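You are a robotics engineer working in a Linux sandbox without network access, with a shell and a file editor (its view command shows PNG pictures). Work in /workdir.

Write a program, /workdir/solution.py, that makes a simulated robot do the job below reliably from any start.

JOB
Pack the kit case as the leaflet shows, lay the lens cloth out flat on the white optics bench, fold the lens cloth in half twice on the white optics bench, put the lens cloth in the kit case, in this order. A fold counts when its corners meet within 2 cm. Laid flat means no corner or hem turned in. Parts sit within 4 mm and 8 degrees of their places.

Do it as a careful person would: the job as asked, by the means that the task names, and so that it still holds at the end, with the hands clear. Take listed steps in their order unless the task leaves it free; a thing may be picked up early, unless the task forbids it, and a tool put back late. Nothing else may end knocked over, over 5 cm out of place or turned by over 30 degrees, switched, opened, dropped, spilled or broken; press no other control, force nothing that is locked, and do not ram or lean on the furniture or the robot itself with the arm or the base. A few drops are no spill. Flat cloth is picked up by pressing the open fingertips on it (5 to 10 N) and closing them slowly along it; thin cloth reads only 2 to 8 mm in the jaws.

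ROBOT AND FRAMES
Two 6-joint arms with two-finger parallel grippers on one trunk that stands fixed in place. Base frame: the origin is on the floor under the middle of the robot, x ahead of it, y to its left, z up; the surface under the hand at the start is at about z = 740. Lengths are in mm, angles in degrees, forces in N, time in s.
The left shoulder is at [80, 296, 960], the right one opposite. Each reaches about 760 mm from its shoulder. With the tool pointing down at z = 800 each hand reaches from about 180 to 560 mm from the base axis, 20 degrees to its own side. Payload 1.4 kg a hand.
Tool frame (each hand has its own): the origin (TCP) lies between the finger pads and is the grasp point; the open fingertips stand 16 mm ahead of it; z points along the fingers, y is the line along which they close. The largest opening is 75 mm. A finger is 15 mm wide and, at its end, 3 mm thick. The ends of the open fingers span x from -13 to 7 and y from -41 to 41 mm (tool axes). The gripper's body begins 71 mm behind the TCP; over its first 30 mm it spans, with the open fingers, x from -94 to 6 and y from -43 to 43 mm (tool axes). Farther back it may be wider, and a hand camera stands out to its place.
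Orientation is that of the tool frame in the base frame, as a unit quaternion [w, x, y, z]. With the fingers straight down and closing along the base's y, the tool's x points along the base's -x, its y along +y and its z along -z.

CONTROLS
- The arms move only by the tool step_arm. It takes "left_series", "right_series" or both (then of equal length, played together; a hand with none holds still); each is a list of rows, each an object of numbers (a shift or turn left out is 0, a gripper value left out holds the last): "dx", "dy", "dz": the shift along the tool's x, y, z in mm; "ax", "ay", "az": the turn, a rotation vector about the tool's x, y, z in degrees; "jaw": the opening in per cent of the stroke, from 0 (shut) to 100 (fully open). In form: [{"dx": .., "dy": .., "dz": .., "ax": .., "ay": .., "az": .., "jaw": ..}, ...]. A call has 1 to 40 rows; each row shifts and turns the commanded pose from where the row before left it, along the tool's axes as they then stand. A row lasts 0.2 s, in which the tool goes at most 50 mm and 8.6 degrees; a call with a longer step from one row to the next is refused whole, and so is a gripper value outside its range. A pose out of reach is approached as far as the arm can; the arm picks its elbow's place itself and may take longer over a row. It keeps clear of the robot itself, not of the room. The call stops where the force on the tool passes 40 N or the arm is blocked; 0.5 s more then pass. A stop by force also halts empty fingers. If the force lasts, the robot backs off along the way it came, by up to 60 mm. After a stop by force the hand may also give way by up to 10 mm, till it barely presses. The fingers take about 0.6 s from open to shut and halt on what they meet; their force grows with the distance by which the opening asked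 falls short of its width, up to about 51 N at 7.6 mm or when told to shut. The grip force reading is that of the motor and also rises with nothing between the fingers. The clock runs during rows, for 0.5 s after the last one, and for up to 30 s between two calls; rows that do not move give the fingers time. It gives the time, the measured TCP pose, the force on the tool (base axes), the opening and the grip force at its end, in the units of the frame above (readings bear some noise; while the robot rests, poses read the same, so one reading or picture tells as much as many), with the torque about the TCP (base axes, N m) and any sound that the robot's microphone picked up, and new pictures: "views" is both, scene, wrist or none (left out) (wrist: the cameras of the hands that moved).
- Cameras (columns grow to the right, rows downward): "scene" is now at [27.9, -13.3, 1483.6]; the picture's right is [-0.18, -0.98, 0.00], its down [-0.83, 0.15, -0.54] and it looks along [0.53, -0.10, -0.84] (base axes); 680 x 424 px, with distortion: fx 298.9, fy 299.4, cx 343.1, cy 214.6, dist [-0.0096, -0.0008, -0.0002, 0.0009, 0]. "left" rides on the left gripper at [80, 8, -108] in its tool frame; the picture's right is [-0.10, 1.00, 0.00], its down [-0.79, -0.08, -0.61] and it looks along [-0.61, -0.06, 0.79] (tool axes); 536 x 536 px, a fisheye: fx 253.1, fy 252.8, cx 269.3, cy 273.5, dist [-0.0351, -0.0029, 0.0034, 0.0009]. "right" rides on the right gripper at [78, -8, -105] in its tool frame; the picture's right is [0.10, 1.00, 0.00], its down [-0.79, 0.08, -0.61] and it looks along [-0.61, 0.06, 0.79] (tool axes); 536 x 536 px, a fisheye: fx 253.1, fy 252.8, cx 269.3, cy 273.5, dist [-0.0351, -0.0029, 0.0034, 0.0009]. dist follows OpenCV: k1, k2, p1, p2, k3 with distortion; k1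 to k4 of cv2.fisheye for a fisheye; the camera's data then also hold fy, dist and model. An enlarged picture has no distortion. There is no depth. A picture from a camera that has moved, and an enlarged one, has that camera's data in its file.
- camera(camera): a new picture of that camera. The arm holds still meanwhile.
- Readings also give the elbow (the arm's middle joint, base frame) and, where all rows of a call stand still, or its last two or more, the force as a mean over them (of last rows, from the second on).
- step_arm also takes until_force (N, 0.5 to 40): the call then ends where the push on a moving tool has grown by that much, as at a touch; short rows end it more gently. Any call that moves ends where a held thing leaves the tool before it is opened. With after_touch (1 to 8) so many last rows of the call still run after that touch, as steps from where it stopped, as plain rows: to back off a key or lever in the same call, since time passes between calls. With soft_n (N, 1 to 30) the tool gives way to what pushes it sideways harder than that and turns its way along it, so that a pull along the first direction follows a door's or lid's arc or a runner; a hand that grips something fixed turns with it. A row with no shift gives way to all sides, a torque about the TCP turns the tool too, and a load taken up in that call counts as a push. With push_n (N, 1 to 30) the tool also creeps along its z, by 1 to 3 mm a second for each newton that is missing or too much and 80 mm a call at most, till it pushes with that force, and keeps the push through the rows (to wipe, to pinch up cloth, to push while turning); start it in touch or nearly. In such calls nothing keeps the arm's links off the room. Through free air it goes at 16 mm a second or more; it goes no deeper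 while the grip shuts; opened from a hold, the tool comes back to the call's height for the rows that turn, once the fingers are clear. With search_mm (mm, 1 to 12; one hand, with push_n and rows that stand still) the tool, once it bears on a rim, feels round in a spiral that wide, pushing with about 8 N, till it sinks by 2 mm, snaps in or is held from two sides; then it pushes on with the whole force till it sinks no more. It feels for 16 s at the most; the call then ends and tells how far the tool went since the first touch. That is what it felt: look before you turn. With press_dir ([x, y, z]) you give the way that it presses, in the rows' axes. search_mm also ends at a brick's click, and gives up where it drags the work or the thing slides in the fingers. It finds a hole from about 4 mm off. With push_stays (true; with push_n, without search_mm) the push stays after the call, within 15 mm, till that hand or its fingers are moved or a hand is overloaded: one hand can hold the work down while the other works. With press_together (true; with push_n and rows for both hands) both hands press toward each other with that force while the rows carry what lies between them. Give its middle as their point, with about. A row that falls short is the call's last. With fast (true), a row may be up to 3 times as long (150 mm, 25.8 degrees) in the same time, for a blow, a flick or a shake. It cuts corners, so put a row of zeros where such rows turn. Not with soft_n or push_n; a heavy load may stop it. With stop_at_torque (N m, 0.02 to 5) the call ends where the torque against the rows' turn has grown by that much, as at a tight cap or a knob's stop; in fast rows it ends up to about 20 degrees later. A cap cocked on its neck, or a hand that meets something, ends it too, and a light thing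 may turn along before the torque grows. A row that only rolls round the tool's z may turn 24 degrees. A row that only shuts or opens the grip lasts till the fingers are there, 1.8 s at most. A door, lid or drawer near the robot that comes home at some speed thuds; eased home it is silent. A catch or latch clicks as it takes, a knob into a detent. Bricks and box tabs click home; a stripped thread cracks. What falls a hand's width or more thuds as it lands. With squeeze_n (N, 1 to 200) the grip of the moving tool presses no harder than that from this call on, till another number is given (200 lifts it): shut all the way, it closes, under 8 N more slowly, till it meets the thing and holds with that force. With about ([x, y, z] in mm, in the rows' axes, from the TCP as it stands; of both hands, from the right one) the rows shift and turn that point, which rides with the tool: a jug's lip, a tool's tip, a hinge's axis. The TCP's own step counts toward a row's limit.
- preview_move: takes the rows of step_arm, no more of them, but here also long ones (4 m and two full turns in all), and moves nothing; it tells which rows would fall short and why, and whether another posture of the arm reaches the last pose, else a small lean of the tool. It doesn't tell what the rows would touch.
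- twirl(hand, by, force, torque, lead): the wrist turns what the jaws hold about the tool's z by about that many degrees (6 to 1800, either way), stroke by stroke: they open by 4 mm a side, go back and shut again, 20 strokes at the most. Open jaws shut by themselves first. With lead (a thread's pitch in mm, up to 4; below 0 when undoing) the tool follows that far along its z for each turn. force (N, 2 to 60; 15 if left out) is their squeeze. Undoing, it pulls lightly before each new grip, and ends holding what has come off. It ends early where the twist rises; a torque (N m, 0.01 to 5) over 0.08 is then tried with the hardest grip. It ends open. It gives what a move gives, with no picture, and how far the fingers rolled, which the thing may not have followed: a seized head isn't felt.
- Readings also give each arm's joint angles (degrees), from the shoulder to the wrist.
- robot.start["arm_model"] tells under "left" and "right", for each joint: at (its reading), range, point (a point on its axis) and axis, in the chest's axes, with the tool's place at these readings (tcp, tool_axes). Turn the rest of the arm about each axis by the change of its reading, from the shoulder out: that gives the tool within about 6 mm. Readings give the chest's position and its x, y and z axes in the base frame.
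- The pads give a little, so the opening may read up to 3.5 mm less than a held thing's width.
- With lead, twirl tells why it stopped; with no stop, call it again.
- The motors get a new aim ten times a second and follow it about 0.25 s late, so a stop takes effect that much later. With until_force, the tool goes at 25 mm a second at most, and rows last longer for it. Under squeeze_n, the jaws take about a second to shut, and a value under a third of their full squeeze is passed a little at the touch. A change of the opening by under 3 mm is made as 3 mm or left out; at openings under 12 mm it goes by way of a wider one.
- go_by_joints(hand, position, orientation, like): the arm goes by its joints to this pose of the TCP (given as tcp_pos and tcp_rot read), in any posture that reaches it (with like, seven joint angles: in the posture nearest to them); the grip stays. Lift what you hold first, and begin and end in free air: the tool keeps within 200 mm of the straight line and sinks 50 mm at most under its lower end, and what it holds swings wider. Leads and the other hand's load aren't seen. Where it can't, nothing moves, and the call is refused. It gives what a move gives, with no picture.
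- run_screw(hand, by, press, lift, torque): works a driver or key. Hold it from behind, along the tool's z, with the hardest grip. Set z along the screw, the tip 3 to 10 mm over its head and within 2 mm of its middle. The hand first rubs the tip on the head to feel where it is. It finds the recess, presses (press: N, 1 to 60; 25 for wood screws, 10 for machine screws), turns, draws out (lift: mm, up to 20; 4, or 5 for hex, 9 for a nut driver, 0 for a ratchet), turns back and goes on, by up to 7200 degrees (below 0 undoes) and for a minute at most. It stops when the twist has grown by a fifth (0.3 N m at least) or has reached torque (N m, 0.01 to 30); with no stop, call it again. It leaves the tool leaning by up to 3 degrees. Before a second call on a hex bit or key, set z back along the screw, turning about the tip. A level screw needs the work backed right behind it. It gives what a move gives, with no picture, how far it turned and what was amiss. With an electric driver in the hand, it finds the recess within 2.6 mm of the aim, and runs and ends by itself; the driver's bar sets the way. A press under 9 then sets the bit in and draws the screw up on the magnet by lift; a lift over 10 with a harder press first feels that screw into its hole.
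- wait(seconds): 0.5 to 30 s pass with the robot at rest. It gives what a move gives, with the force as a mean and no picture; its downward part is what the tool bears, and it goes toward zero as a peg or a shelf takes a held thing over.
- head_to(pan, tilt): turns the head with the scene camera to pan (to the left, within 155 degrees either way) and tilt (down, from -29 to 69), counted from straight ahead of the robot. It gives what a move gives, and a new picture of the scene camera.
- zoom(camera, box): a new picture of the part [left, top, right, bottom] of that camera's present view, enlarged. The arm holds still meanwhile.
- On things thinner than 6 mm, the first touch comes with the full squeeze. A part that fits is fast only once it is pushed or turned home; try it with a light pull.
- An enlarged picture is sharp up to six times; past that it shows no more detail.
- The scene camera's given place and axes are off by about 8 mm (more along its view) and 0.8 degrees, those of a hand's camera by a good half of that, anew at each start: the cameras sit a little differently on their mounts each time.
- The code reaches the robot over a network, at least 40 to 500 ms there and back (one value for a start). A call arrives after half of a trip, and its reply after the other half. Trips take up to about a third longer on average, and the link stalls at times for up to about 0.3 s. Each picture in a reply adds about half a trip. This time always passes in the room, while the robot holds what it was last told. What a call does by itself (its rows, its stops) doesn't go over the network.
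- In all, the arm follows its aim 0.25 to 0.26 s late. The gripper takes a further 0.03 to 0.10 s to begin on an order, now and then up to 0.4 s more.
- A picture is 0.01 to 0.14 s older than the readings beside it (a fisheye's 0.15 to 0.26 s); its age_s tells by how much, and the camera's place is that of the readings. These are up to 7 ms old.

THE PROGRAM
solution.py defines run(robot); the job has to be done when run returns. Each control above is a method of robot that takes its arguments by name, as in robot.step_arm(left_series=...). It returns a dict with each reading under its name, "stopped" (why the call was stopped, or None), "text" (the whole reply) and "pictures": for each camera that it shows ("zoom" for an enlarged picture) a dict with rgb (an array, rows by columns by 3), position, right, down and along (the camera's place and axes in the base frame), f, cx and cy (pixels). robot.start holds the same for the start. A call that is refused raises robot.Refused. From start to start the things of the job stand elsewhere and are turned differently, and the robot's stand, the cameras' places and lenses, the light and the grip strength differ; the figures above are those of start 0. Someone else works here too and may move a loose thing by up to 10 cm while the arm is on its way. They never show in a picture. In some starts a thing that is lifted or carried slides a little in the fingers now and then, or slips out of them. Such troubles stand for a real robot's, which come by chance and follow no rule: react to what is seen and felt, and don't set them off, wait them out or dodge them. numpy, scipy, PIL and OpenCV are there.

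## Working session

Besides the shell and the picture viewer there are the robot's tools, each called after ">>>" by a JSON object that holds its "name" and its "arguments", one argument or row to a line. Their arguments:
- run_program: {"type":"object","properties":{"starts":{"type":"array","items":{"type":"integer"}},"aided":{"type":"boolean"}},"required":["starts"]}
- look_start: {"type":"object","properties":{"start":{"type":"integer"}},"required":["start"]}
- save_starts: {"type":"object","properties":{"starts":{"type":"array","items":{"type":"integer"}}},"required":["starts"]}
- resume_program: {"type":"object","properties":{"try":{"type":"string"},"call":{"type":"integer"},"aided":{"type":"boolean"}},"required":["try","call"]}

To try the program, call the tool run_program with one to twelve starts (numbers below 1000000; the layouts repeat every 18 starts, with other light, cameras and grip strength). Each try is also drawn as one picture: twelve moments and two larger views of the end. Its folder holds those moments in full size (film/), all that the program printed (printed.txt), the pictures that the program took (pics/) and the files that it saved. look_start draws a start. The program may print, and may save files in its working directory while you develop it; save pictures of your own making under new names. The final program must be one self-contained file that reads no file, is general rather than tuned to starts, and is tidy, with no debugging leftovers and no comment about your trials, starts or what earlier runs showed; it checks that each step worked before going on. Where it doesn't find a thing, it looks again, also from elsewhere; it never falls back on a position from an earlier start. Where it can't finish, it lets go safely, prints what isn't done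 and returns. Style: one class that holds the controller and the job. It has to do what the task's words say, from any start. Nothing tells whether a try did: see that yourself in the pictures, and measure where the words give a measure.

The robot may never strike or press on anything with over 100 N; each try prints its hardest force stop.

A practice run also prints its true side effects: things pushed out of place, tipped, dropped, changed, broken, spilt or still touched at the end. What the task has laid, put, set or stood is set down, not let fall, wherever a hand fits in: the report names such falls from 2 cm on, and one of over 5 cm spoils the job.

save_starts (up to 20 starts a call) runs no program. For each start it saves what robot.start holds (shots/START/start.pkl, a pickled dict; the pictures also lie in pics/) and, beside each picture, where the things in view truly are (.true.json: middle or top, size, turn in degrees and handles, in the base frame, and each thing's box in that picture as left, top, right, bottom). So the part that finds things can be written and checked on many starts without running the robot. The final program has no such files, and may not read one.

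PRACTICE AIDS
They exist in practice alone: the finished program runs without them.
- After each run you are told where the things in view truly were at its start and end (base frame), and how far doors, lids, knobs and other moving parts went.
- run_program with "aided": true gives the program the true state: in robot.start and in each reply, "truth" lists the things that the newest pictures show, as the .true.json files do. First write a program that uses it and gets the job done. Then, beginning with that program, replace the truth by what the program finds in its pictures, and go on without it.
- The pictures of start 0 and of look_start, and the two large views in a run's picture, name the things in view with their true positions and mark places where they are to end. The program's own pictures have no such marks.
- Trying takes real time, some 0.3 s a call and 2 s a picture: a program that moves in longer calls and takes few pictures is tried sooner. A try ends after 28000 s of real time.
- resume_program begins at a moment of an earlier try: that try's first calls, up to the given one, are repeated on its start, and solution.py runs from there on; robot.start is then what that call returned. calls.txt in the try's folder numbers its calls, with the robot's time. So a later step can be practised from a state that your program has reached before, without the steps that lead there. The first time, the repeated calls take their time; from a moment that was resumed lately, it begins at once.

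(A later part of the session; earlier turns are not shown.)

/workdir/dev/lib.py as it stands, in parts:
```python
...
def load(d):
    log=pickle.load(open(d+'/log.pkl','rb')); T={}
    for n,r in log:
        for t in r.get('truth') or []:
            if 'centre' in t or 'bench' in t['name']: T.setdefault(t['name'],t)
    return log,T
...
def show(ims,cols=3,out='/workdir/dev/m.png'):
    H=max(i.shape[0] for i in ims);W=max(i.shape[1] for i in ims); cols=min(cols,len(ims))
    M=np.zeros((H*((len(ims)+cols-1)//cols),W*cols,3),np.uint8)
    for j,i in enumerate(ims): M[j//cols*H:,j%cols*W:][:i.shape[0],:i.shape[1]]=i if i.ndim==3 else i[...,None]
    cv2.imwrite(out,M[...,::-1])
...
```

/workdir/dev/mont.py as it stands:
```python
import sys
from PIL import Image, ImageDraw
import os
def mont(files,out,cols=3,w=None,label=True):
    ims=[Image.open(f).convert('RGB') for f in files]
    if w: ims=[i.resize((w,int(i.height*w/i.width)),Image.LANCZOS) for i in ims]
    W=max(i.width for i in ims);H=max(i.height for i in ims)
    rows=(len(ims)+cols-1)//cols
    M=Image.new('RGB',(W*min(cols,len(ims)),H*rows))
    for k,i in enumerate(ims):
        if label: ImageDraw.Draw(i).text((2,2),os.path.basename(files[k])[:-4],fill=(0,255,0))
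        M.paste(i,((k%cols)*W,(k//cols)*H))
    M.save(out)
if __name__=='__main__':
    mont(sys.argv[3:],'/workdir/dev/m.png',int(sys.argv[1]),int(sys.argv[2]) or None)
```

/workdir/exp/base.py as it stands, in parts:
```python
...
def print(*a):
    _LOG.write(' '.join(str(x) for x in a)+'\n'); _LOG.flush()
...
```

```bash
cd /workdir && cat src/00_head.py
```

```text
"""Packs the vision kit, then spreads the lens cloth, folds it twice and stows it in the case.

The arms' readings are off by degrees, so one Kalman filter holds the errors of arms and cameras
together with the poses of all things. It is fed with outlines seen in the pictures.
Lengths are in mm and angles in degrees, joint angles in radians. Poses are 4 x 4 matrices.
"""
import itertools

import cv2
import numpy as np
from scipy import ndimage

BENCH = 740.0
SIDE = {"left": 1, "right": -1}
UP = np.array([0.0, 0.0, 1.0])


def unit(v):
    v = np.asarray(v, float)
    return v / (np.linalg.norm(v, axis=-1, keepdims=True) + 1e-12)


def length(v):
    return np.linalg.norm(v, axis=-1)


def heading(v):
    return np.degrees(np.arctan2(v[1], v[0]))


def toward(angle):
    return np.array([np.cos(np.radians(angle)), np.sin(np.radians(angle)), 0.0])


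def wrap(angle, period=360.0):
    return (angle + period / 2) % period - period / 2


def at_height(point, z):
    return np.array([point[0], point[1], z], float)


def turn(vector):
    return cv2.Rodrigues(np.radians(np.asarray(vector, float)))[0]


def turn_vector(matrix):
    return np.degrees(cv2.Rodrigues(np.ascontiguousarray(matrix))[0].ravel())


def frame(position=(0, 0, 0), axes=None):
    pose = np.eye(4)
    pose[:3, 3] = position
    if axes is not None:
        pose[:3, :3] = axes
    return pose


def nudge(six):
    return frame(six[:3], turn(six[3:]))


def inverse(pose):
    return frame(-pose[:3, 3] @ pose[:3, :3], pose[:3, :3].T)


def apply(pose, points):
    return np.asarray(points, float) @ pose[:3, :3].T + pose[:3, 3]


def shifted(pose, shift):
    return frame(pose[:3, 3] + shift, pose[:3, :3])


def gap(start, end):
    """The shift and the turn, in base axes, that lead from one pose to another."""
    return end[:3, 3] - start[:3, 3], turn_vector(end[:3, :3] @ start[:3, :3].T)


def blend(start, end, share):
    shift, twist = gap(start, end)
    return frame(start[:3, 3] + share * shift, turn(share * twist) @ start[:3, :3])


def tool_axes(yaw, tilt=0.0, roll=0.0):
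    """Fingers down; tilt swings their tips toward the heading yaw, roll to the left of it."""
    return turn(UP * yaw) @ turn([roll, 0, 0]) @ turn([0, 180 - tilt, 0])


def ring(radius, z):
    angles = np.linspace(0, 2 * np.pi, 32, endpoint=False)
    return np.c_[radius * np.cos(angles), radius * np.sin(angles), np.full(32, z)]


def box(xs, ys, zs):
    return np.array(list(itertools.product(xs, ys, zs)), float)


# Things are unions of convex pieces. Their origin is the middle of the underside.
SHAPES = {
    "case": [box((-148, 148), (-110, 110), (0, 34))],
    "camera": [box((-14.4, 14.4), (-14.4, 14.4), (0, 37.9)), np.r_[ring(13.7, 38), ring(13.7, 50)]],
    "lens": [np.r_[ring(16.6, 0), ring(17.05, 30), ring(17.05, 44), ring(14.2, 50)]],
    "dust cap": [np.r_[ring(17.1, 0), ring(17.1, 15), ring(16.1, 16)]],
    "lens cap": [np.r_[ring(18, 0), ring(18, 15), ring(17, 16)]],
}
# The straight stretches of the case's rim: middle of the outer edge, heading outward, half length.
CASE_RIM = [((148, 0), 0, 106), ((110, 110), 90, 34), ((110, -110), -90, 34), ((-38, 109.7), 90, 98),
            ((-38, -109.7), -90, 98), ((-147.7, 0), 180, 98), ((71.7, 0), 0, 98)]
PARTS = ("camera", "lens", "dust cap", "lens cap")
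CAPS = {"dust cap": "camera", "lens cap": "lens"}

# The gripper in its tool frame; a finger's y counts from its pad outward.
FINGER_END = np.r_[box((-5.5, 5.5), (0, 1.8), (16,)), box((-8, 7), (0, 2.3), (14,)),
                   box((-31, 7), (0, 6.7), (-9,))]
FINGER_ROOT = np.r_[box((-33, 8), (-1, 8), (-8,)), box((-94, 8), (-1, 35), (-70,))]
GRIPPER = [box((-96, 10), (-50, 50), (-105, -68)), box((-80, -10), (-34, 34), (-200, -100))]
SHOULDER = np.array([60.0, 300.0, 960.0])
LINKS = (264.0, 252.3, 74.0)
WRIST_TO_TCP = np.array([44.5, 0.0, 166.2])
MID_POSTURE = np.array([0.0, 0.5, 1.2, 0.9, 0.0, 0.0])


def joints(hand, pose):
    """Joint angles for a tool pose: yaw, three pitches, wrist swing and roll."""
    x, z = pose[:3, 0], pose[:3, 2]
    wrist = apply(pose, -WRIST_TO_TCP) - SHOULDER * [1, SIDE[hand], 1]
    yaw = np.arctan2(wrist[1], wrist[0])
    out = np.array([np.cos(yaw), np.sin(yaw), 0])
    across = np.array([-out[1], out[0], 0])
    last = np.arctan2(z @ out, z[2]) % (2 * np.pi)
    reach, rise = wrist @ out - 20 - LINKS[2] * np.sin(last), wrist[2] - LINKS[2] * np.cos(last)
    upper, fore = LINKS[:2]
    elbow = np.arccos(np.clip((reach ** 2 + rise ** 2 - upper ** 2 - fore ** 2) / (2 * upper * fore), -1, 1))
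    lift = np.arctan2(reach, rise) - np.arctan2(fore * np.sin(elbow), upper + fore * np.cos(elbow))
    unrolled = np.cos(last) * out - np.sin(last) * UP
    roll = np.arctan2(-unrolled @ pose[:3, 1], unrolled @ x)
    return np.array([yaw, lift, elbow, last - lift - elbow, np.arcsin(np.clip(z @ across, -1, 1)), roll])


def chain(hand, q):
    """The tool pose for these joint angles, and a point and the axis of each joint."""
    out = np.array([np.cos(q[0]), np.sin(q[0]), 0])
    across = np.array([-out[1], out[0], 0])
    points = [SHOULDER * [1, SIDE[hand], 1]]
    points.append(points[0] + 20 * out)
    for pitch, link in zip(np.cumsum(q[1:4]), LINKS):
        along = np.sin(pitch) * out + np.cos(pitch) * UP
        points.append(points[-1] + link * along)
    x = np.cos(pitch) * out - np.sin(pitch) * UP
    y, z = np.cos(q[4]) * across - np.sin(q[4]) * along, np.cos(q[4]) * along + np.sin(q[4]) * across
    axes = np.array([np.cos(q[5]) * x + np.sin(q[5]) * y, np.cos(q[5]) * y - np.sin(q[5]) * x, z]).T
    pose = frame(points[-1] + axes @ WRIST_TO_TCP, axes)
    return pose, np.array(points + points[-1:]), np.array([UP, across, across, across, -x, z])


def slack(hand, pose):
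    """How many degrees the tightest joint is from its limit in this pose."""
    q = np.degrees(joints(hand, pose))
    return min(q[2] - 18, 152 - q[2], q[1] + 60, 86 - abs(q[3]), 80 - abs(q[4]), 115 - abs(q[5]))


def to_pixels(view, points):
    """Projects points that are given in the camera's own frame."""
    x, y, z = np.moveaxis(points, -1, 0)
    k = view.get("dist", (0, 0, 0, 0))
    radius = np.hypot(x, y) + 1e-9
    if view.get("model") == "fisheye":
        t = np.minimum(np.arctan2(radius, z), 1.6)
        scale = t * (1 + k[0] * t ** 2 + k[1] * t ** 4 + k[2] * t ** 6 + k[3] * t ** 8) / radius
    else:
        t = np.minimum(radius / np.maximum(z, 1e-3), 2.0)
        scale = t * (1 + k[0] * t ** 2 + k[1] * t ** 4) / radius
    return np.stack([view["cx"] - 0.5 + view["f"] * x * scale,
                     view["cy"] - 0.5 + view.get("fy", view["f"]) * y * scale], -1)


def to_rays(view, pixels):
    """Unit rays through pixels, in the camera's own frame."""
    pixels = np.asarray(pixels, float)
    x = (pixels[..., 0] + 0.5 - view["cx"]) / view["f"]
    y = (pixels[..., 1] + 0.5 - view["cy"]) / view.get("fy", view["f"])
    fisheye = view.get("model") == "fisheye"
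    k = view.get("dist", (0, 0, 0, 0))
    t = radius = np.hypot(x, y) + 1e-9
    for _ in range(6):
        t = radius / (1 + k[0] * t ** 2 + k[1] * t ** 4 + fisheye * (k[2] * t ** 6 + k[3] * t ** 8))
    angle = t if fisheye else np.arctan(t)
    return np.stack([x / radius * np.sin(angle), y / radius * np.sin(angle), np.cos(angle)], -1)


def in_picture(view, pixels, margin=4):
    size = np.array(view["rgb"].shape[1::-1])
    inside = ((pixels > margin) & (pixels < size - 1 - margin)).all(-1)
    if view.get("model") == "fisheye":
        inside &= length(pixels - [view["cx"], view["cy"]]) < size[0] / 2 - 6 - margin
    return inside


def sample(image, pixels, order=1):
    return ndimage.map_coordinates(image, [pixels[..., 1], pixels[..., 0]], order=order, mode="nearest")


def blur(image, sigma):
    return cv2.GaussianBlur(np.asarray(image, np.float32), (0, 0), sigma)


def disc(radius):
    return cv2.getStructuringElement(cv2.MORPH_ELLIPSE, (2 * int(radius) + 1,) * 2)


def silhouette(corners):
    """The corners of a convex piece that lie on its outline as seen from the origin, in order."""
    axis = unit(unit(corners).mean(0))
    right = unit(np.cross([0.01, 1, 0.02], axis))
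    flat = np.c_[corners @ right, corners @ np.cross(axis, right)] / np.maximum(corners @ axis, 1)[:, None]
    return cv2.convexHull((1000 * flat).astype(np.float32), returnPoints=False)[:, 0]


def beyond_outline(rim, rays):
    """The angle (radians) by which rays pass outside of an outline; below 0 they hit the piece."""
    return -(rays @ unit(np.cross(rim, np.roll(rim, -1, 0))).T).min(-1)
```

```bash
cd /workdir && cat src/10_core.py
```

```text
class KitPacker:
    def __init__(self, robot):
        self.robot = robot
        self.reply = robot.start
        self.random = np.random.default_rng(0)
        self.mean, self.cov, self.slots = np.zeros(0), np.zeros((0, 0)), {}
        self.things = {}
        self.aim = {hand: self.read_pose(hand) for hand in SIDE}
        self.aim_known = {hand: True for hand in SIDE}
        self.posture = {hand: joints(hand, self.aim[hand]) for hand in SIDE}
        self.scene = self.view(robot.start, "scene")
        self.reset("scene mount", [6, 6, 10, 0.6, 0.6, 0.6])
        for hand in SIDE:
            self.reset(hand + " mount", [3, 3, 5, 0.4, 0.4, 0.4])
            self.reset(hand + " zero", [1.5, 1.5, 2.5, 2.5, 2.5, 1.5])
            self.reset(hand + " gain", [0.6, 1, 1, 1, 0.6, 0.3])
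            self.reset(hand + " base", [10, 6, 5, 0.4, 0.8, 0.2])
            self.reset(hand + " play", self.PLAY)

    # ------------------------------------------------------------------ calls and pictures

    def call(self, control, **arguments):
        reply = getattr(self.robot, control)(**arguments)
        if "left_tcp_pos" in reply:
            self.reply = reply
            for hand in SIDE:
                posture = joints(hand, self.read_pose(hand))
                self.forget_play(hand, length(posture - self.posture[hand]))
                self.posture[hand] = posture
        return reply

    def read_pose(self, hand):
        w, *xyz = self.reply[hand + "_tcp_rot"]
        angle = 2 * np.degrees(np.arctan2(length(xyz), w))
        return frame(self.reply[hand + "_tcp_pos"], turn(unit(xyz) * angle))

    def opening(self, hand):
        return self.reply[hand + "_opening"]

    @staticmethod
    def view(reply, camera, key=None):
        return dict(reply["pictures"][key or camera], camera=camera)

    def picture(self, camera):
        return self.view(self.call("camera", camera=camera), camera)

    def face(self, point):
        way = np.asarray(point) - [0, 0, self.scene["position"][2]]
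        tilt = np.clip(np.degrees(np.arctan2(-way[2], length(way[:2]) - 30)), 0, 66)
        self.scene = self.view(self.call("head_to", pan=float(heading(way)), tilt=float(tilt)), "scene")

    def close_up(self, points):
        """An enlarged picture of the scene camera that just holds these points."""
        if not in_picture(self.scene, self.project(self.scene, points), 12).all():
            self.face(np.mean(points, 0))
        pixels = self.project(self.scene, points)
        size = np.array(self.scene["rgb"].shape[1::-1])
        half = size / 2 * np.clip((np.ptp(pixels, axis=0) / size).max(), 1 / 7, 1)
        middle = np.clip((pixels.min(0) + pixels.max(0)) / 2, half, size - half)
        edges = [int(round(v)) for v in np.r_[middle - half, middle + half]]
        return self.view(self.call("zoom", camera="scene", box=edges), "scene", "zoom")

    # ------------------------------------------------------------------ the filter

    PLAY = np.array([1.0, 1.0, 1.0, 0.25, 0.25, 0.25])

    def reset(self, name, spread):
        """Starts the six error terms of this name anew."""
        if name not in self.slots:
            self.slots[name] = np.arange(6) + len(self.mean)
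            self.mean, self.cov = np.pad(self.mean, (0, 6)), np.pad(self.cov, (0, 6))
        slot = self.slots[name]
        self.mean[slot] = self.cov[slot] = self.cov[:, slot] = 0
        self.doubt(name, spread)

    def doubt(self, name, spread):
        slot = self.slots[name]
        self.cov[slot, slot] += np.square(spread)

    def forget_play(self, hand, travel):
        """What the arm's model leaves unexplained holds only near the posture where it was seen."""
        slot, kept = self.slots[hand + " play"], np.exp(-travel / 0.7)
        self.mean[slot] *= kept
        self.cov[slot] *= kept
        self.cov[:, slot] *= kept
        self.doubt(hand + " play", self.PLAY * np.sqrt(1 - kept ** 2))

    def put(self, name, pose, spread, parent=None):
        """Notes that a thing is about at this pose, and rides with a hand or another thing if given."""
        self.things[name] = (parent, inverse(self.pose(parent)) @ pose)
        self.reset(name, spread)

    def true_pose(self, hand, posture, mean):
        zero, gain, base, play = (mean[self.slots[hand + term]] for term in (" zero", " gain", " base", " play"))
        pose = chain(hand, posture + np.radians(zero + gain * (posture - MID_POSTURE)))[0]
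        foot = SHOULDER * [1, SIDE[hand], 1]
        return shifted(nudge(base) @ shifted(pose, -foot), foot) @ nudge(play)

    def pose(self, name, mean=None):
        """The true pose of a hand or a thing."""
        mean = self.mean if mean is None else mean
        if name is None:
            return np.eye(4)
        if name in SIDE:
            return self.true_pose(name, self.posture[name], mean)
        parent, pose = self.things[name]
        return self.pose(parent, mean) @ pose @ nudge(mean[self.slots[name]])

    def place(self, name):
        return self.pose(name)[:3, 3]

    def terms(self, name):
        """The filter's entries on which the pose of a hand or a thing depends."""
        if name in SIDE:
            return [i for term in (" zero", " gain", " base", " play") for i in self.slots[name + term]]
        return list(self.slots[name]) + self.terms(self.things[name][0]) if name in self.things else []

    def eye(self, view, mean=None):
        """The true pose of the camera that took a picture; a hand must not have moved since."""
        mean = self.mean if mean is None else mean
        camera = view["camera"]
        if "mount" not in view:
            axes = turn(turn_vector(np.array([view["right"], view["down"], view["along"]], float).T))
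            view["mount"] = frame(view["position"], axes)
            if camera in SIDE:
                view["mount"] = inverse(self.read_pose(camera)) @ view["mount"]
        carrier = self.pose(camera if camera in SIDE else None, mean)
        return carrier @ view["mount"] @ nudge(mean[self.slots[camera + " mount"]])

    def project(self, view, points):
        return to_pixels(view, apply(inverse(self.eye(view)), points))

    def on_level(self, view, pixels, z=BENCH):
        """Where the rays through these pixels meet a level plane."""
        eye = self.eye(view)
        rays = to_rays(view, pixels) @ eye[:3, :3].T
        return eye[:3, 3] + rays * ((z - eye[2, 3]) / np.minimum(rays[..., 2:], -1e-3))

    def absorb(self, terms, step, information):
        """Takes over a fit that moved these terms by step and gained this information on them."""
        prior = self.cov[np.ix_(terms, terms)]
        link = self.cov[:, terms]
        self.mean = self.mean + link @ np.linalg.solve(prior + 1e-9 * np.eye(len(terms)), step)
        self.cov = self.cov - link @ np.linalg.solve(np.eye(len(terms)) + information @ prior, information) @ link.T
        self.cov = (self.cov + self.cov.T) / 2

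    # ------------------------------------------------------------------ outlines

    def pieces(self, name):
        """The convex pieces of a thing or of a hand's finger ends, in its own frame."""
        if name in SIDE:
            return [(FINGER_END + [0, self.opening(name) / 2, 0]) * [1, side, 1] for side in (1, -1)]
        return SHAPES[name]

    def hand_bulk(self, hand, opening):
        """Generous convex pieces round a gripper and, last, its camera, in the tool frame."""
        roots = [(FINGER_ROOT + [0, opening / 2, 0]) * [1, side, 1] for side in (1, -1)]
        return roots + GRIPPER + [box((-10, 108), 8 * SIDE[hand] + np.array([-15, 15]), (-140, -98))]

    def robot_bulk(self, camera):
        """Convex pieces of the robot that may hide things from a camera, in the base frame."""
        bulk = []
        for hand in SIDE:
            pieces = self.hand_bulk(hand, self.opening(hand))
            bulk += [apply(self.pose(hand), piece) for piece in (pieces[:-1] if hand == camera else pieces)]
            if hand != camera:
                points, cube = chain(hand, self.posture[hand])[1], box(*[(-48, 48)] * 3)
                bulk += [np.r_[cube + a, cube + b, cube + a + 50 * UP] for a, b in zip(points[1:4], points[2:5])]
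        return bulk

    def hidden(self, view, points):
        """Which points the robot itself hides in a picture."""
        from_base = inverse(self.eye(view))
        rays = unit(apply(from_base, points))
        rims = [apply(from_base, piece) for piece in self.robot_bulk(view["camera"])]
        return np.any([beyond_outline(rim[silhouette(rim)], rays) < 0 for rim in rims], 0)

    @staticmethod
    def rim_marks(eye, focal):
        """Points and tangents on the case's rim, and whether it shows there as a bright ridge.

        The foot of the case is lost in its shadow, so the rim stands in for the outline.
        """
        marks = []
        for middle, angle, half in CASE_RIM:
            along, by_foam = toward(angle - 90), middle == CASE_RIM[-1][0]
            for point in at_height(middle, 34) + np.arange(-half, half, 6.0)[:, None] * along:
                wall = focal * 34 * (eye - point) @ toward(angle) / length(eye - point) ** 2
                if wall < 0:
                    marks.append((point, -along if by_foam else along, False))
                elif wall > 5:
                    marks.append((point - 1.4 * toward(angle), along, True))
        return [np.array(column) for column in zip(*marks)]

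    def outline(self, view, names, mean):
        """Points on the free outlines of these things: owner, place and tangent in its frame, kind of edge."""
        from_base = inverse(self.eye(view, mean))
        rims = []
        for name in list(self.things) + list(SIDE):
            relative = from_base @ self.pose(name, mean)
            for piece in self.pieces(name):
                rims.append((name, relative, piece[silhouette(apply(relative, piece))]))
        bulk = [apply(inverse(self.eye(view)), piece) for piece in self.robot_bulk(view["camera"])]
        screens = [(name, apply(relative, rim)) for name, relative, rim in rims]
        screens += [(None, piece[silhouette(piece)]) for piece in bulk]
        columns = []
        for index, (name, relative, rim) in enumerate(rims):
            if name not in names:
                continue
            if name == "case":
                points, along, ridge = self.rim_marks(inverse(relative)[:3, 3], view["f"])
            else:
                sides = np.roll(rim, -1, 0) - rim
                run = np.r_[0, np.cumsum(length(sides))]
                marks = np.arange(0.5, run[-1], 2.5)
                side = np.searchsorted(run, marks) - 1
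                along, ridge = unit(sides)[side], np.zeros(len(marks), bool)
                points = rim[side] + along * (marks - run[side])[:, None]
            seen = apply(relative, points)
            free, kind = in_picture(view, to_pixels(view, seen)), np.where(ridge, "ridge", "dark")
            for other, (screen_name, screen) in enumerate(screens):
                apart = beyond_outline(screen, unit(seen)) > 3 / view["f"]
                if name in CAPS and screen_name in ("case", CAPS[name]):
                    kind[~apart] = "tint"
                elif other != index:
                    free &= apart
            columns.append((np.full(free.sum(), names.index(name)), points[free], along[free], kind[free]))
        return [np.concatenate(column) for column in zip(*columns)]

    @staticmethod
    def shades(view):
        """Two images, in linear light, that rise outward across the outline of dark things and of caps."""
        if "shades" not in view:
            light = blur((view["rgb"] / 255.0) ** 2.2, 0.7)
            light /= np.percentile(light[::4, ::4], 90, axis=(0, 1)).astype(np.float32) + 1e-3
            view["shades"] = light.min(2), light[..., 2] - light[..., 0]
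        return view["shades"]

    def find_edges(self, view, pixels, normals, kind, reach):
        """How far along each normal the nearest strong edge of its kind lies, and whether there is one."""
        steps = np.arange(-reach.max() - 4, reach.max() + 4.1, 0.5)
        track = pixels[:, None] + normals[:, None] * steps[:, None]
        dark, tint = self.shades(view)
        profile = np.where(kind[:, None] == "tint", sample(tint, track), sample(dark, track))
        inner, middle, outer = profile[:, :-12], profile[:, 6:-6], profile[:, 12:]
        strength = profile[:, 8:-4] - profile[:, 4:-8]
        strength = np.where(kind[:, None] == "ridge", 1.5 * (middle - np.maximum(inner, outer)), strength)
        steps = steps[6:-6]
        near = np.exp(-0.5 * (steps / (1.3 * reach[:, None])) ** 2) * (np.abs(steps) <= reach[:, None])
        best, rows = np.clip(np.argmax(strength * near, 1), 1, len(steps) - 2), np.arange(len(pixels))
        before, peak, after = (strength[rows, best + i] for i in (-1, 0, 1))
        fraction = np.clip(0.25 * (before - after) / np.minimum(before - 2 * peak + after, -1e-6), -0.5, 0.5)
        clear = (kind != "dark") | (outer[rows, best] > 1.5 * inner[rows, best])
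        return steps[best] + fraction, clear & (peak > 0.04)

    def match(self, view, names, terms, start, reaches):
        """Pulls the outlines onto the picture's edges, searching less widely each round."""
        def relatives(mean):
            from_base = inverse(self.eye(view, mean))
            return np.array([(from_base @ self.pose(name, mean))[:3] for name in names])

        def moved(step):
            mean = self.mean.copy()
            mean[terms] += step
            return mean

        prior = self.cov[np.ix_(terms, terms)]
        stiffness = np.linalg.inv(prior + 1e-9 * np.eye(len(terms)))
        step = start
        slopes = np.array([relatives(moved(step + 0.01 * e)) for e in np.eye(len(terms))])
        slopes = (slopes - relatives(moved(step))) / 0.01
        for number, widest in enumerate(reaches):
            if number % 2 == 0:
                owner, places, tangents, kind = self.outline(view, names, moved(step))
                if len(owner) < 6:
                    return None
                places = np.c_[places, np.ones(len(owner))]
                shifts = np.einsum("tnij,nj->nit", slopes[:, owner], places)
            relative = relatives(moved(step))[owner]
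            seen = np.einsum("nij,nj->ni", relative, places)
            pixels = to_pixels(view, seen)
            lens = np.stack([to_pixels(view, seen + 0.01 * e) - pixels for e in np.eye(3)], -1) / 0.01
            normals = unit(np.einsum("nij,njk,nk->ni", lens, relative[:, :, :3], tangents))[:, ::-1] * [1, -1]
            flow = lens @ shifts
            jacobian = np.einsum("ni,nit->nt", normals, flow)
            noise = np.hypot(0.5, 0.45 * view["f"] / length(seen))
            spread = np.sqrt(((jacobian @ prior) * jacobian).sum(1))
            reach = np.minimum(3 * spread, widest) + 2.5 * noise
            offset, found = self.find_edges(view, pixels, normals, kind, reach)
            for _ in range(4):
                weight = found / (1 + (offset / (0.4 * reach)) ** 2) ** 2 / (0.7 * reach) ** 2
                information = jacobian.T @ (jacobian * weight[:, None])
                change = np.linalg.solve(information + stiffness, jacobian.T @ (weight * offset) - stiffness @ step)
                step, offset = step + change, offset - jacobian @ change
        hit = found & (np.abs(offset) < 1.3 * noise)
        counts = {name: (int(hit[owner == i].sum()), int((owner == i).sum())) for i, name in enumerate(names)}
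        return dict(step=step, information=information, counts=counts, pixels=pixels, normals=normals, flow=flow,
                    kind=kind, score=hit.sum() - 0.3 * (~hit).sum() - 0.3 * step @ stiffness @ step)

    def likely_starts(self, view, terms, fit, count):
        """Draws from the filter's doubt the steps that lay the outlines best on the blurred picture."""
        values, vectors = np.linalg.eigh(self.cov[np.ix_(terms, terms)])
        steps = 1.2 * (self.random.normal(size=(3000, len(terms))) * np.sqrt(np.maximum(values, 0))) @ vectors.T
        pixels = fit["pixels"][::2] + np.einsum("nit,st->sni", fit["flow"][::2], steps)
        across = 5 * fit["normals"][::2]
        image = blur(self.shades(view)[0], 4)
        score = np.clip(sample(image, pixels + across, 0) - sample(image, pixels - across, 0), -0.1, 0.3).sum(1)
        return steps[np.argsort(-score)[:count]]

    def observe(self, view, names=None, starts=0):
        """Fits the outlines of things to a picture and updates the filter.

        Returns for each thing in view the share of its outline that was found. Things that do not
        fit are left out of the update. With starts, that many other first guesses are tried too.
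        """
        own = [view["camera"]] if view["camera"] in SIDE else []
        names = list(self.things if names is None else names) + own
        shares = {}
        while names:
            terms = set(self.slots[view["camera"] + " mount"])
            terms = sorted(terms.union(*(self.terms(name) for name in names + own)))
            guesses = [np.zeros(len(terms))]
            if starts:
                first = self.match(view, names, terms, guesses[0], (0,))
                guesses += list(self.likely_starts(view, terms, first, starts)) if first else []
            fits = [self.match(view, names, terms, guess, (14, 10, 6, 3, 1, 0, 0)) for guess in guesses]
            fit = max(filter(None, fits), key=lambda f: f["score"], default=None)
            if fit is None:
                break
            shares.update({name: hits / count for name, (hits, count) in fit["counts"].items() if count >= 8})
            wrong = [name for name in names if shares.get(name, 1) < 0.45]
            if not wrong:
                self.absorb(terms, fit["step"], fit["information"])
                break
            names = [name for name in names if name not in wrong]
        return shares
```

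```bash
cd /workdir && cat dev/lib.py dev/t1.py dev/mk.sh dev/ed.py exp/base.py exp/e3.py; ls runs; ls runs/004_start0 | head
```

```text
import glob, pickle, os, time, sys
os.environ['OMP_NUM_THREADS']=os.environ['OPENBLAS_NUM_THREADS']='1'
_src=''.join(open(f).read() for f in sorted(glob.glob('/workdir/src/[0-9]*.py')))
open('/tmp/_sol.py','w').write(_src)
exec(compile(_src,'/tmp/_sol.py','exec'))
np.set_printoptions(precision=1,suppress=True,linewidth=170)
TN={'case':'kit case','camera':'vision camera','lens':'camera lens','dust cap':'dust cap','lens cap':'lens cap'}
def load(d):
    log=pickle.load(open(d+'/log.pkl','rb')); T={}
    for n,r in log:
        for t in r.get('truth') or []:
            if 'centre' in t or 'bench' in t['name']: T.setdefault(t['name'],t)
    return log,T
class Fake:
    Refused=ValueError
    def __init__(s,start): s.start=start; s.next=None
    def any(s): return s.next
def feed(k,r): k.robot.next=r; k.call('any')
def overlay(k,view,names=None,z=2):
    names=names or list(k.things)+list(SIDE)
    im=cv2.resize(view['rgb'],None,fx=z,fy=z,interpolation=cv2.INTER_CUBIC)
    o,P,_,_=k.outline(view,names,k.mean)
    for i,n in enumerate(names):
        for u in k.project(view,apply(k.pose(n),P[o==i])): cv2.circle(im,(int(((u[0]+.5)*z-.5)*16),int(((u[1]+.5)*z-.5)*16)),14,(0,255,0),-1,cv2.LINE_AA,4)
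    return im
def show(ims,cols=3,out='/workdir/dev/m.png'):
    H=max(i.shape[0] for i in ims);W=max(i.shape[1] for i in ims); cols=min(cols,len(ims))
    M=np.zeros((H*((len(ims)+cols-1)//cols),W*cols,3),np.uint8)
    for j,i in enumerate(ims): M[j//cols*H:,j%cols*W:][:i.shape[0],:i.shape[1]]=i if i.ndim==3 else i[...,None]
    cv2.imwrite(out,M[...,::-1])
def whisk(k,view,names=None,z=2,gain=8,reach=4):
    names=names or list(k.things)+list(SIDE)
    im=cv2.resize(view['rgb'],None,fx=z,fy=z,interpolation=cv2.INTER_CUBIC)
    o,P,D,K=k.outline(view,names,k.mean); px=lambda u:tuple(int(((c+.5)*z-.5)*16) for c in u)
    for i,n in enumerate(names):
        if not (o==i).any(): continue
        u=k.project(view,apply(k.pose(n),P[o==i])); nn=unit(k.project(view,apply(k.pose(n),P[o==i]+.1*D[o==i]))-u)[:,::-1]*[1,-1]
        off,ok=k.find_edges(view,u,nn,K[o==i],np.full(len(u),float(reach)))
        for a,b,c,d in zip(u,nn,off,ok):
            if d: cv2.line(im,px(a),px(a+b*c*gain),(0,255,0),1,cv2.LINE_AA,4)
            else: cv2.circle(im,px(a),18,(0,0,255),-1,cv2.LINE_AA,4)
    return im
from lib import *
ims=[]
for s in map(int,sys.argv[1:]):
    log,T=load(f'/workdir/runs/004_start{s}')
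    k=KitPacker(Fake(log[0][1]))
    for n,t in TN.items(): k.put(n,frame(at_height(T[t]['centre'],BENCH),turn(UP*(T[t]['yaw']+90))),[4,4,0,0,0,3 if n in('case','camera') else 0])
    nz=0; first={}; inn={'left':[],'right':[]}; sh=[]; tt=[]; fin=[]
    for name,r in log[1:]:
        feed(k,r)
        if name=='zoom':
            nz+=1; v=k.view(r,'scene','zoom')
            if nz<=6:
                o=k.observe(v,starts=4*(nz==1))
                if nz==1: print(s,{a:round(b,2) for a,b in o.items()})
            else:
                m,c=k.mean.copy(),k.cov.copy(); a=k.pose(h); k.doubt(h+' play',[2,2,2,0,0,0]); o=k.observe(v,[h])
                if o.get(h,0)>.5: fin.append(np.r_[gap(a,k.pose(h))[0]@a[:3,:3],o[h]])
                k.mean,k.cov=m,c
        for hh in SIDE:
            if hh in r.get('pictures',{}):
                h=hh; first[h]=first.get(h,0)+1
                if first[h]<3: continue
                v=k.view(r,h); a=k.pose(h); t0=time.time(); o=k.observe(v,starts=6*(first[h]<5)); tt.append(time.time()-t0)
                inn[h].append(np.r_[gap(a,k.pose(h))]); sh.append([o.get(n,np.nan) for n in list(TN)+[h]])
                if first[h] in(13,) and h=='left': ims.append(whisk(k,v,z=4,gain=4)[900:1400,700:1600])
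    for h in SIDE: print(' ',h,'first',inn[h][0],inn[h][1],'rms later',np.sqrt(np.mean(np.square(inn[h][4:]),0)).round(2).tolist(),'mount',k.mean[k.slots[h+' mount']])
    print('  shares',np.nanmean(sh,0).round(2).tolist(),np.nanmin(sh,0).round(2).tolist(),'time %.2f %.2f'%(np.median(tt),max(tt)),'fingers in scene',len(fin),np.mean(fin,0),np.std(fin,0))
    print('  err',[(k.place(n)-T[t]['centre'])[:2].round(1).tolist() for n,t in TN.items()],'yaw %.2f'%heading(k.pose('case')[:3,0]),k.mean[:6])
show(ims[:4],2)
#!/bin/bash
cat "$@" > /workdir/solution.py; python3 -m py_compile /workdir/solution.py
def sub(f,*pairs):
    p='/workdir/src/'+f if not f.startswith('/') else f; s=open(p).read()
    for a,b in zip(pairs[::2],pairs[1::2]):
        assert s.count(a)==1,(s.count(a),a[:80]); s=s.replace(a,b)
    open(p,'w').write(s)
def meth(f,name,new):
    """replace a whole def (method or function) by new text"""
    import re
    p='/workdir/src/'+f if not f.startswith('/') else f; s=open(p).read()
    m=re.search(r'^( *)(@staticmethod\n *)?def %s\('%name,s,re.M); ind=m.group(1)
    e=re.compile(r'\n\n+(?= {0,%d}\S)'%len(ind)).search(s,m.end())
    end=e.start() if e else len(s.rstrip('\n'))
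    s=s[:m.start()]+new.strip('\n')+s[end:] if new.strip() else s[:m.start()]+s[e.end() if e else len(s):]
    open(p,'w').write(s)
import numpy as np, pickle, time, cv2
from scipy.spatial.transform import Rotation as Rot
_LOG=open('out.txt','w')
def print(*a):
    _LOG.write(' '.join(str(x) for x in a)+'\n'); _LOG.flush()
SIDE={'left':1,'right':-1}
def R_of(q): return Rot.from_quat([q[1],q[2],q[3],q[0]])
def tool(yaw=0,tilt=0,lean=None):
    """fingers down, turned by yaw; tilted outward by tilt toward azimuth lean (default yaw)"""
    lean=yaw if lean is None else lean
    a=np.radians(lean)
    return Rot.from_rotvec(np.radians(tilt)*np.array([np.sin(a),-np.cos(a),0]))*Rot.from_euler('z',yaw,degrees=True)*Rot.from_quat([0,1,0,0])
def ik(h,p,R):
    M=R.as_matrix(); x,y,z=M.T
    w=np.asarray(p,float)-44.5*x-166.2*z-[60,300*SIDE[h],960]
    a=np.arctan2(w[1],w[0]); e=np.array([np.cos(a),np.sin(a),0]); n=np.array([-e[1],e[0],0])
    u=z-(z@n)*n; u/=np.linalg.norm(u)
    k=w-74*u; r,hh=k@e-20,k[2]; d=np.hypot(r,hh)
    if d>516: return None
    bend=np.arccos(np.clip((d*d-264**2-252.3**2)/(2*264*252.3),-1,1))
    j2=np.degrees(np.arctan2(r,hh)-np.arctan2(252.3*np.sin(bend),264+252.3*np.cos(bend)))
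    j3=np.degrees(bend)+13.75
    j4=np.degrees(np.arctan2(u@e,u[2]))%360-j2-j3
    j5=np.degrees(np.arcsin(z@n))
    x0=np.cross(n,u); j6=np.degrees(np.arctan2(np.cross(x0,x)@z,x0@x))
    return np.array([np.degrees(a),j2,j3,j4,j5,j6])
def proj(pic,P):
    d=np.asarray(P,float)-pic['position']
    z=d@pic['along']; x=d@pic['right']; y=d@pic['down']
    if pic.get('model')=='fisheye':
        r=np.hypot(x,y); t=np.arctan2(r,z); k=pic['dist']
        s=t*(1+k[0]*t**2+k[1]*t**4+k[2]*t**6+k[3]*t**8)/r
    else: s=1/z
    return np.stack([pic['cx']+pic['f']*x*s, pic['cy']+pic.get('fy',pic['f'])*y*s],-1)
class B:
    def __init__(s,robot):
        s.robot=robot; s.r=robot.start; s.log=[]; s.T={}
        s.cmd={h:s.pose(h) for h in SIDE}
        s.note(robot.start,'start')
    def pose(s,h): return np.array(s.r[h+'_tcp_pos']),R_of(s.r[h+'_tcp_rot'])
    def note(s,r,name):
        for t in r.get('truth') or []:
            if 'centre' in t: s.T[t['name']]=t
        if 'left_tcp_pos' in r: s.r=r
        s.log.append((name,r)); return r
    def call(s,name,**k):
        t0=time.time(); r=s.note(getattr(s.robot,name)(**k),name); s.dt=time.time()-t0
        return r
    def save(s): pickle.dump(s.log,open('log.pkl','wb'))
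    def say(s,h,tag=''):
        r=s.r; p,R=s.pose(h)
        print(len(s.log)-1,tag,'t',r['t'],'real %.1f'%s.dt,h[0],p,'err',np.round(p-s.cmd[h][0],1),np.round(np.degrees((R*s.cmd[h][1].inv()).as_rotvec()),1),'F',r[h+'_contact_force'],'op',r[h+'_opening'],r[h+'_grip_force'],r['stopped'] or '', r.get('sound',''))
    def path(s,way,step=40,turn=8,jaw=None,tail=0,**k):
        """way: list of {hand:(p,R)}"""
        if isinstance(way,dict): way=[way]
        hs=list(way[0]); ser={h:[] for h in hs}
        for w in way:
            n=1
            for h in hs:
                p0,R0=s.cmd[h]; p1,R1=w[h]
                n=max(n,int(np.ceil(np.linalg.norm(np.array(p1)-p0)/step)),int(np.ceil(np.degrees((R0.inv()*R1).magnitude())/turn)))
            for h in hs:
                p0,R0=s.cmd[h]; p1,R1=w[h]; p1=np.array(p1,float); rv=(R0.inv()*R1).as_rotvec()
                for i in range(n):
                    d=(R0*Rot.from_rotvec(rv*i/n)).inv().apply((p1-p0)/n); a=np.degrees(rv/n)
                    row=dict(dx=d[0],dy=d[1],dz=d[2],ax=a[0],ay=a[1],az=a[2])
                    if jaw is not None: row['jaw']=jaw
                    ser[h].append(row)
                s.cmd[h]=(p1,R1)
        for h in hs: ser[h]+=[{}]*tail
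        N=len(ser[hs[0]])
        for i in range(0,N,40):
            kk=dict(k)
            if i+40<N: kk.pop('views',None)
            r=s.call('step_arm',**{h+'_series':ser[h][i:i+40] for h in hs},**kk)
            for h in hs: s.say(h)
            if r['stopped']:
                for h in hs: s.cmd[h]=s.pose(h)
                break
        return r
    def go(s,h,p,R=None,**k): return s.path({h:(p,s.cmd[h][1] if R is None else R)},**k)
    def jaws(s,h,vals,**k):
        r=s.call('step_arm',**{h+'_series':[{'jaw':float(v)} for v in vals]},**k); s.say(h,'jaw'); return r
    def park(s,hs=SIDE,**k): return s.path({h:([250,520*SIDE[h],980],tool(30*SIDE[h])) for h in hs},**k)
    def head(s,pan,tilt): s.scene=s.call('head_to',pan=pan,tilt=tilt)['pictures']['scene']
    def zoomat(s,P,half):
        u,v=proj(s.scene,P); w=half*s.scene['f']/((np.array(P)-s.scene['position'])@s.scene['along'])
        return s.call('zoom',camera='scene',box=[int(max(0,u-w*1.6)),int(max(0,v-w)),int(min(680,u+w*1.6)),int(min(424,v+w))])['pictures']['zoom']
    def cl(s,tag=''):
        t=s.T['lens cloth']; print('   cloth',tag,np.array(t['own_corners']).astype(int).tolist(),t['lies_open'],t['top_z'],{k:v for k,v in t.items() if k not in('name','centre','corners','top_z','own_corners','lies_open','box')})
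def run(robot):
    b=B(robot)
    try:
        b.park()
        b.head(0,25)
        h='left'
        p=np.array([350,20,1250.])
        v=p-b.scene['position']; v/=np.linalg.norm(v)
        z=np.array([0,-1.,0]); z-=v*(z@v); z/=np.linalg.norm(z)
        b.go(h,[380,300,1100],tool(0,50))
        b.go(h,[400,120,1230],tool(-55,85))
        for x in (v,np.cross(v,z) if np.cross(v,z)[2]<0 else -np.cross(v,z)):
            R=Rot.from_matrix(np.array([x,np.cross(z,x),z]).T); print(ik(h,p,R))
            for jaw in (60,0):
                b.go(h,p,R,jaw=jaw,tail=3)
                b.zoomat(p-z*25,45); b.zoomat(p-z*80,120)
    finally: b.save()
002_start0
003_start0
004_start0
004_start12
004_start3
004_start9
005_start9
calls.txt
film
film.png
log.pkl
out.txt
pics
printed.txt
solution.py
```

View /workdir/start0/pics/000_scene.png

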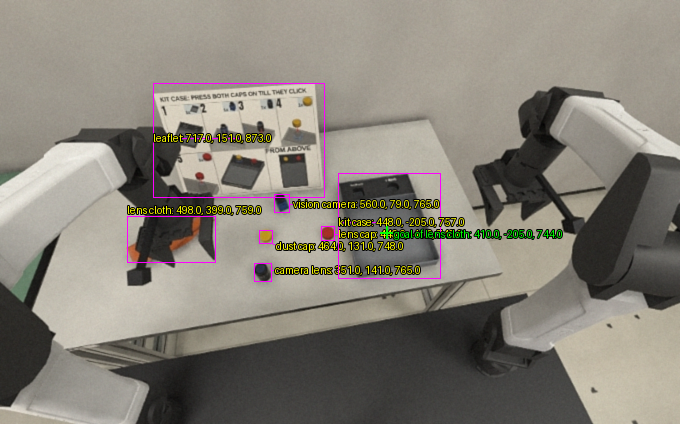

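```bash
cd /workdir && ls runs/002_start0/pics | head -40; ls runs/004_start9/pics | head -20; cat exp/e2.py; cat runs/003_start0/out.txt | cut -c1-220 | head -50
```

```text
000_left.json
000_left.png
000_right.json
000_right.png
000_scene.json
000_scene.png
001_left.json
001_left.png
001_right.json
001_right.png
001_scene.json
001_scene.png
002_scene.json
002_scene.png
003_zoom.json
003_zoom.png
004_zoom.json
004_zoom.png
005_zoom.json
005_zoom.png
006_zoom.json
006_zoom.png
007_zoom.json
007_zoom.png
008_zoom.json
008_zoom.png
009_zoom.json
009_zoom.png
010_zoom.json
010_zoom.png
011_zoom.json
011_zoom.png
012_zoom.json
012_zoom.png
000_left.json
000_left.png
000_right.json
000_right.png
000_scene.json
000_scene.png
002_scene.json
002_scene.png
003_zoom.json
003_zoom.png
004_zoom.json
004_zoom.png
005_zoom.json
005_zoom.png
006_zoom.json
006_zoom.png
007_zoom.json
007_zoom.png
008_zoom.json
008_zoom.png
def run(robot):
    b=B(robot)
    print('wall',time.time())
    try:
        b.park()
        b.head(-10,56)
        c=np.array(b.T['kit case']['centre'])
        b.zoomat(c,160); b.zoomat(c+[110,0,15],75)
        for n in ['vision camera','camera lens','dust cap','lens cap']: b.zoomat(b.T[n]['centre'],70)
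        rng=np.random.default_rng(1)
        for h in ['right','left']:
            poses=[]
            while len(poses)<16:
                p=np.array([rng.uniform(300,540),rng.uniform(-480,50) if h=='right' else rng.uniform(-130,c[1]+520),rng.uniform(840,940)])
                az=np.degrees(np.arctan2(p[1]-300*SIDE[h],p[0]-60))
                R=tool(az+rng.uniform(-60,60),rng.uniform(0,30),az+rng.uniform(-40,40))
                q=ik(h,p,R)
                if q is not None and q[2]>45 and abs(q[3])<80: poses.append((p,R))
            for k,(p,R) in enumerate(poses+[poses[3],poses[8],poses[3]]):
                b.go(h,p,R,tail=1,views='wrist',jaw=[100,100,60,25][k%4])
                b.zoomat(p+[0,0,30],100)
            b.park([h])
        print('wall',time.time())
    finally: b.save()cat: runs/003_start0/out.txt: No such file or directory
```

```bash
cd /workdir && python3 dev/mont.py 2 680 runs/004_start9/pics/002_scene.png runs/004_start3/pics/002_scene.png runs/002_start0/pics/003_zoom.png runs/004_start12/pics/003_zoom.png
```

```text
(no output)
```

View /workdir/dev/m.png

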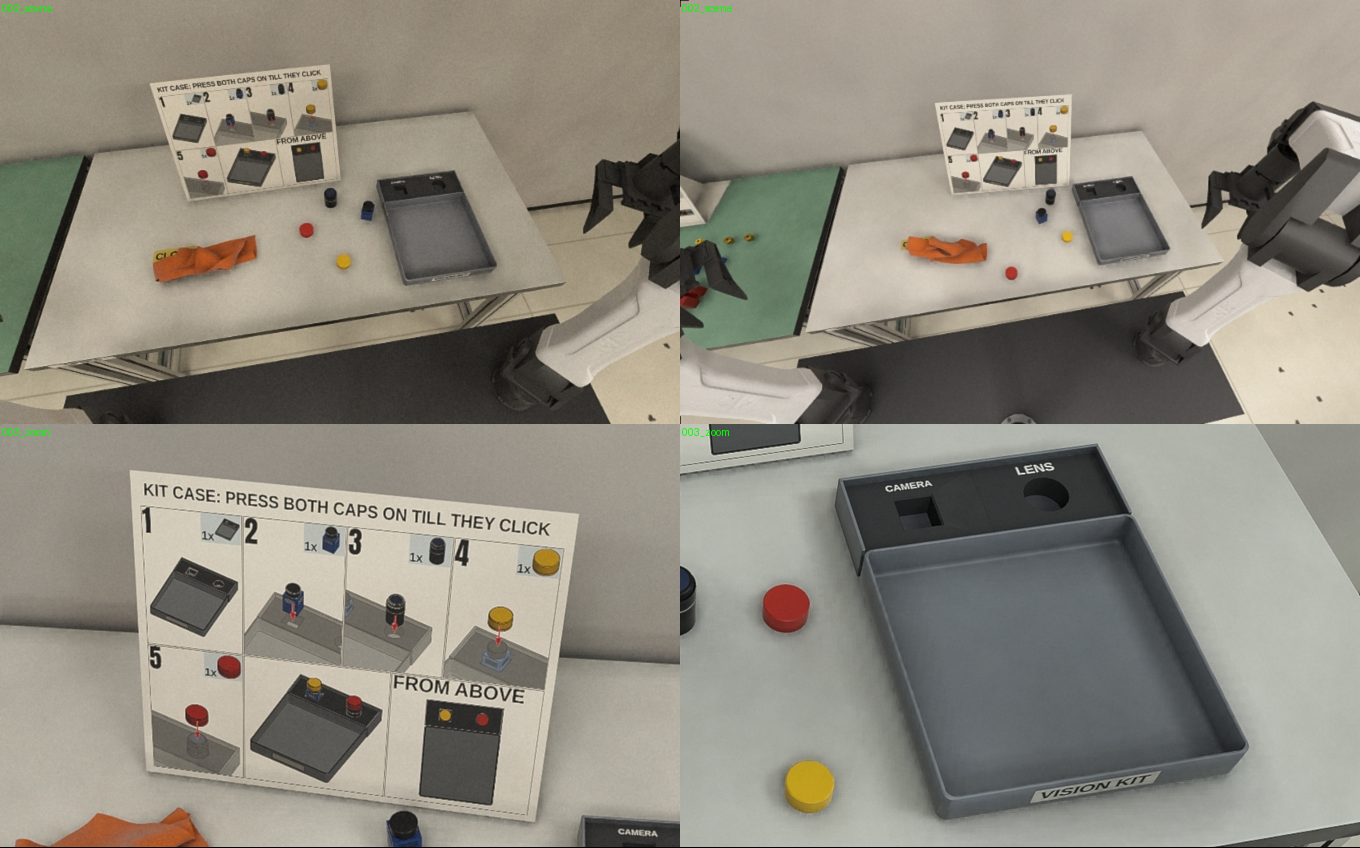

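```bash
cd /workdir && python3 - <<'E'
import json,glob
for f in glob.glob('shots/0/pics/*scene*.true.json'):
    d=json.load(open(f))
    for t in (d if isinstance(d,list) else d.get('things',d)): print(json.dumps(t)[:330])
E
cd dev && python3 - <<'E'
from lib import *
ims=[]
for s in (0,3,9,12):
    im=cv2.imread(f'/workdir/runs/004_start{s}/pics/005_zoom.png')[...,::-1]; h,w=im.shape[:2]
    ims.append(cv2.resize(im[h//2-110:h//2+110,w//2-110:w//2+110],(330,330),interpolation=cv2.INTER_CUBIC))
for n in (4,5,6,7):
    im=cv2.imread(f'/workdir/runs/002_start0/pics/00{n}_zoom.png')[...,::-1]; ims.append(cv2.resize(im,(330,int(330*im.shape[0]/im.shape[1])),interpolation=cv2.INTER_AREA))
show(ims,4)
E
```

```text
{"name": "vision camera", "centre": [560.0, 79.0, 765.0], "size": [29.0, 29.0, 50.0], "yaw": -160.0, "tilt": 0, "foot_top_z": [740.0, 790.0], "box": [274, 194, 289, 212]}
{"name": "camera lens", "centre": [351.0, 141.0, 765.0], "size": [34.0, 34.0, 50.0], "yaw": 131.0, "tilt": 0, "foot_top_z": [740.0, 790.0], "box": [254, 263, 271, 281]}
{"name": "dust cap", "centre": [464.0, 131.0, 748.0], "size": [34.0, 34.0, 16.0], "yaw": 33.0, "tilt": 0, "foot_top_z": [740.0, 756.0], "box": [259, 230, 272, 243]}
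{"name": "lens cap", "centre": [443.0, -41.0, 748.0], "size": [36.0, 36.0, 16.0], "yaw": -111.0, "tilt": 0, "foot_top_z": [740.0, 756.0], "box": [321, 226, 334, 240]}
{"name": "lens cloth", "centre": [498.0, 399.0, 759.0], "corners": [[545.0, 277.0, 745.0], [591.0, 322.0, 741.0], [483.0, 490.0, 772.0], [438.0, 452.0, 752.0]], "top_z": 797.0, "own_corners": [[455.0, 454.0, 741.0], [518.0, 403.0, 741.0], [588.0, 308.0, 741.0], [580.0, 405.0, 742.0]], "lies_open": 0.2, "box": [127, 216, 215, 262
{"name": "white optics bench", "top": [555.0, 120.0, 740.0], "size": [1180.0, 590.0], "yaw": -90.0}
{"name": "kit case", "top": [410.0, -205.0, 744.0], "size": [214.0, 214.0], "yaw": -90.0}
{"name": "kit case", "centre": [448.0, -205.0, 757.0], "size": [220.0, 296.0, 34.0], "yaw": -90.0, "tilt": 0, "foot_top_z": [740.0, 774.0], "box": [338, 173, 440, 278]}
{"name": "leaflet", "centre": [717.0, 151.0, 873.0], "size": [420.0, 193.0, 265.0], "yaw": -95.0, "tilt": 0, "foot_top_z": [740.0, 1005.0], "box": [153, 83, 324, 197]}
```

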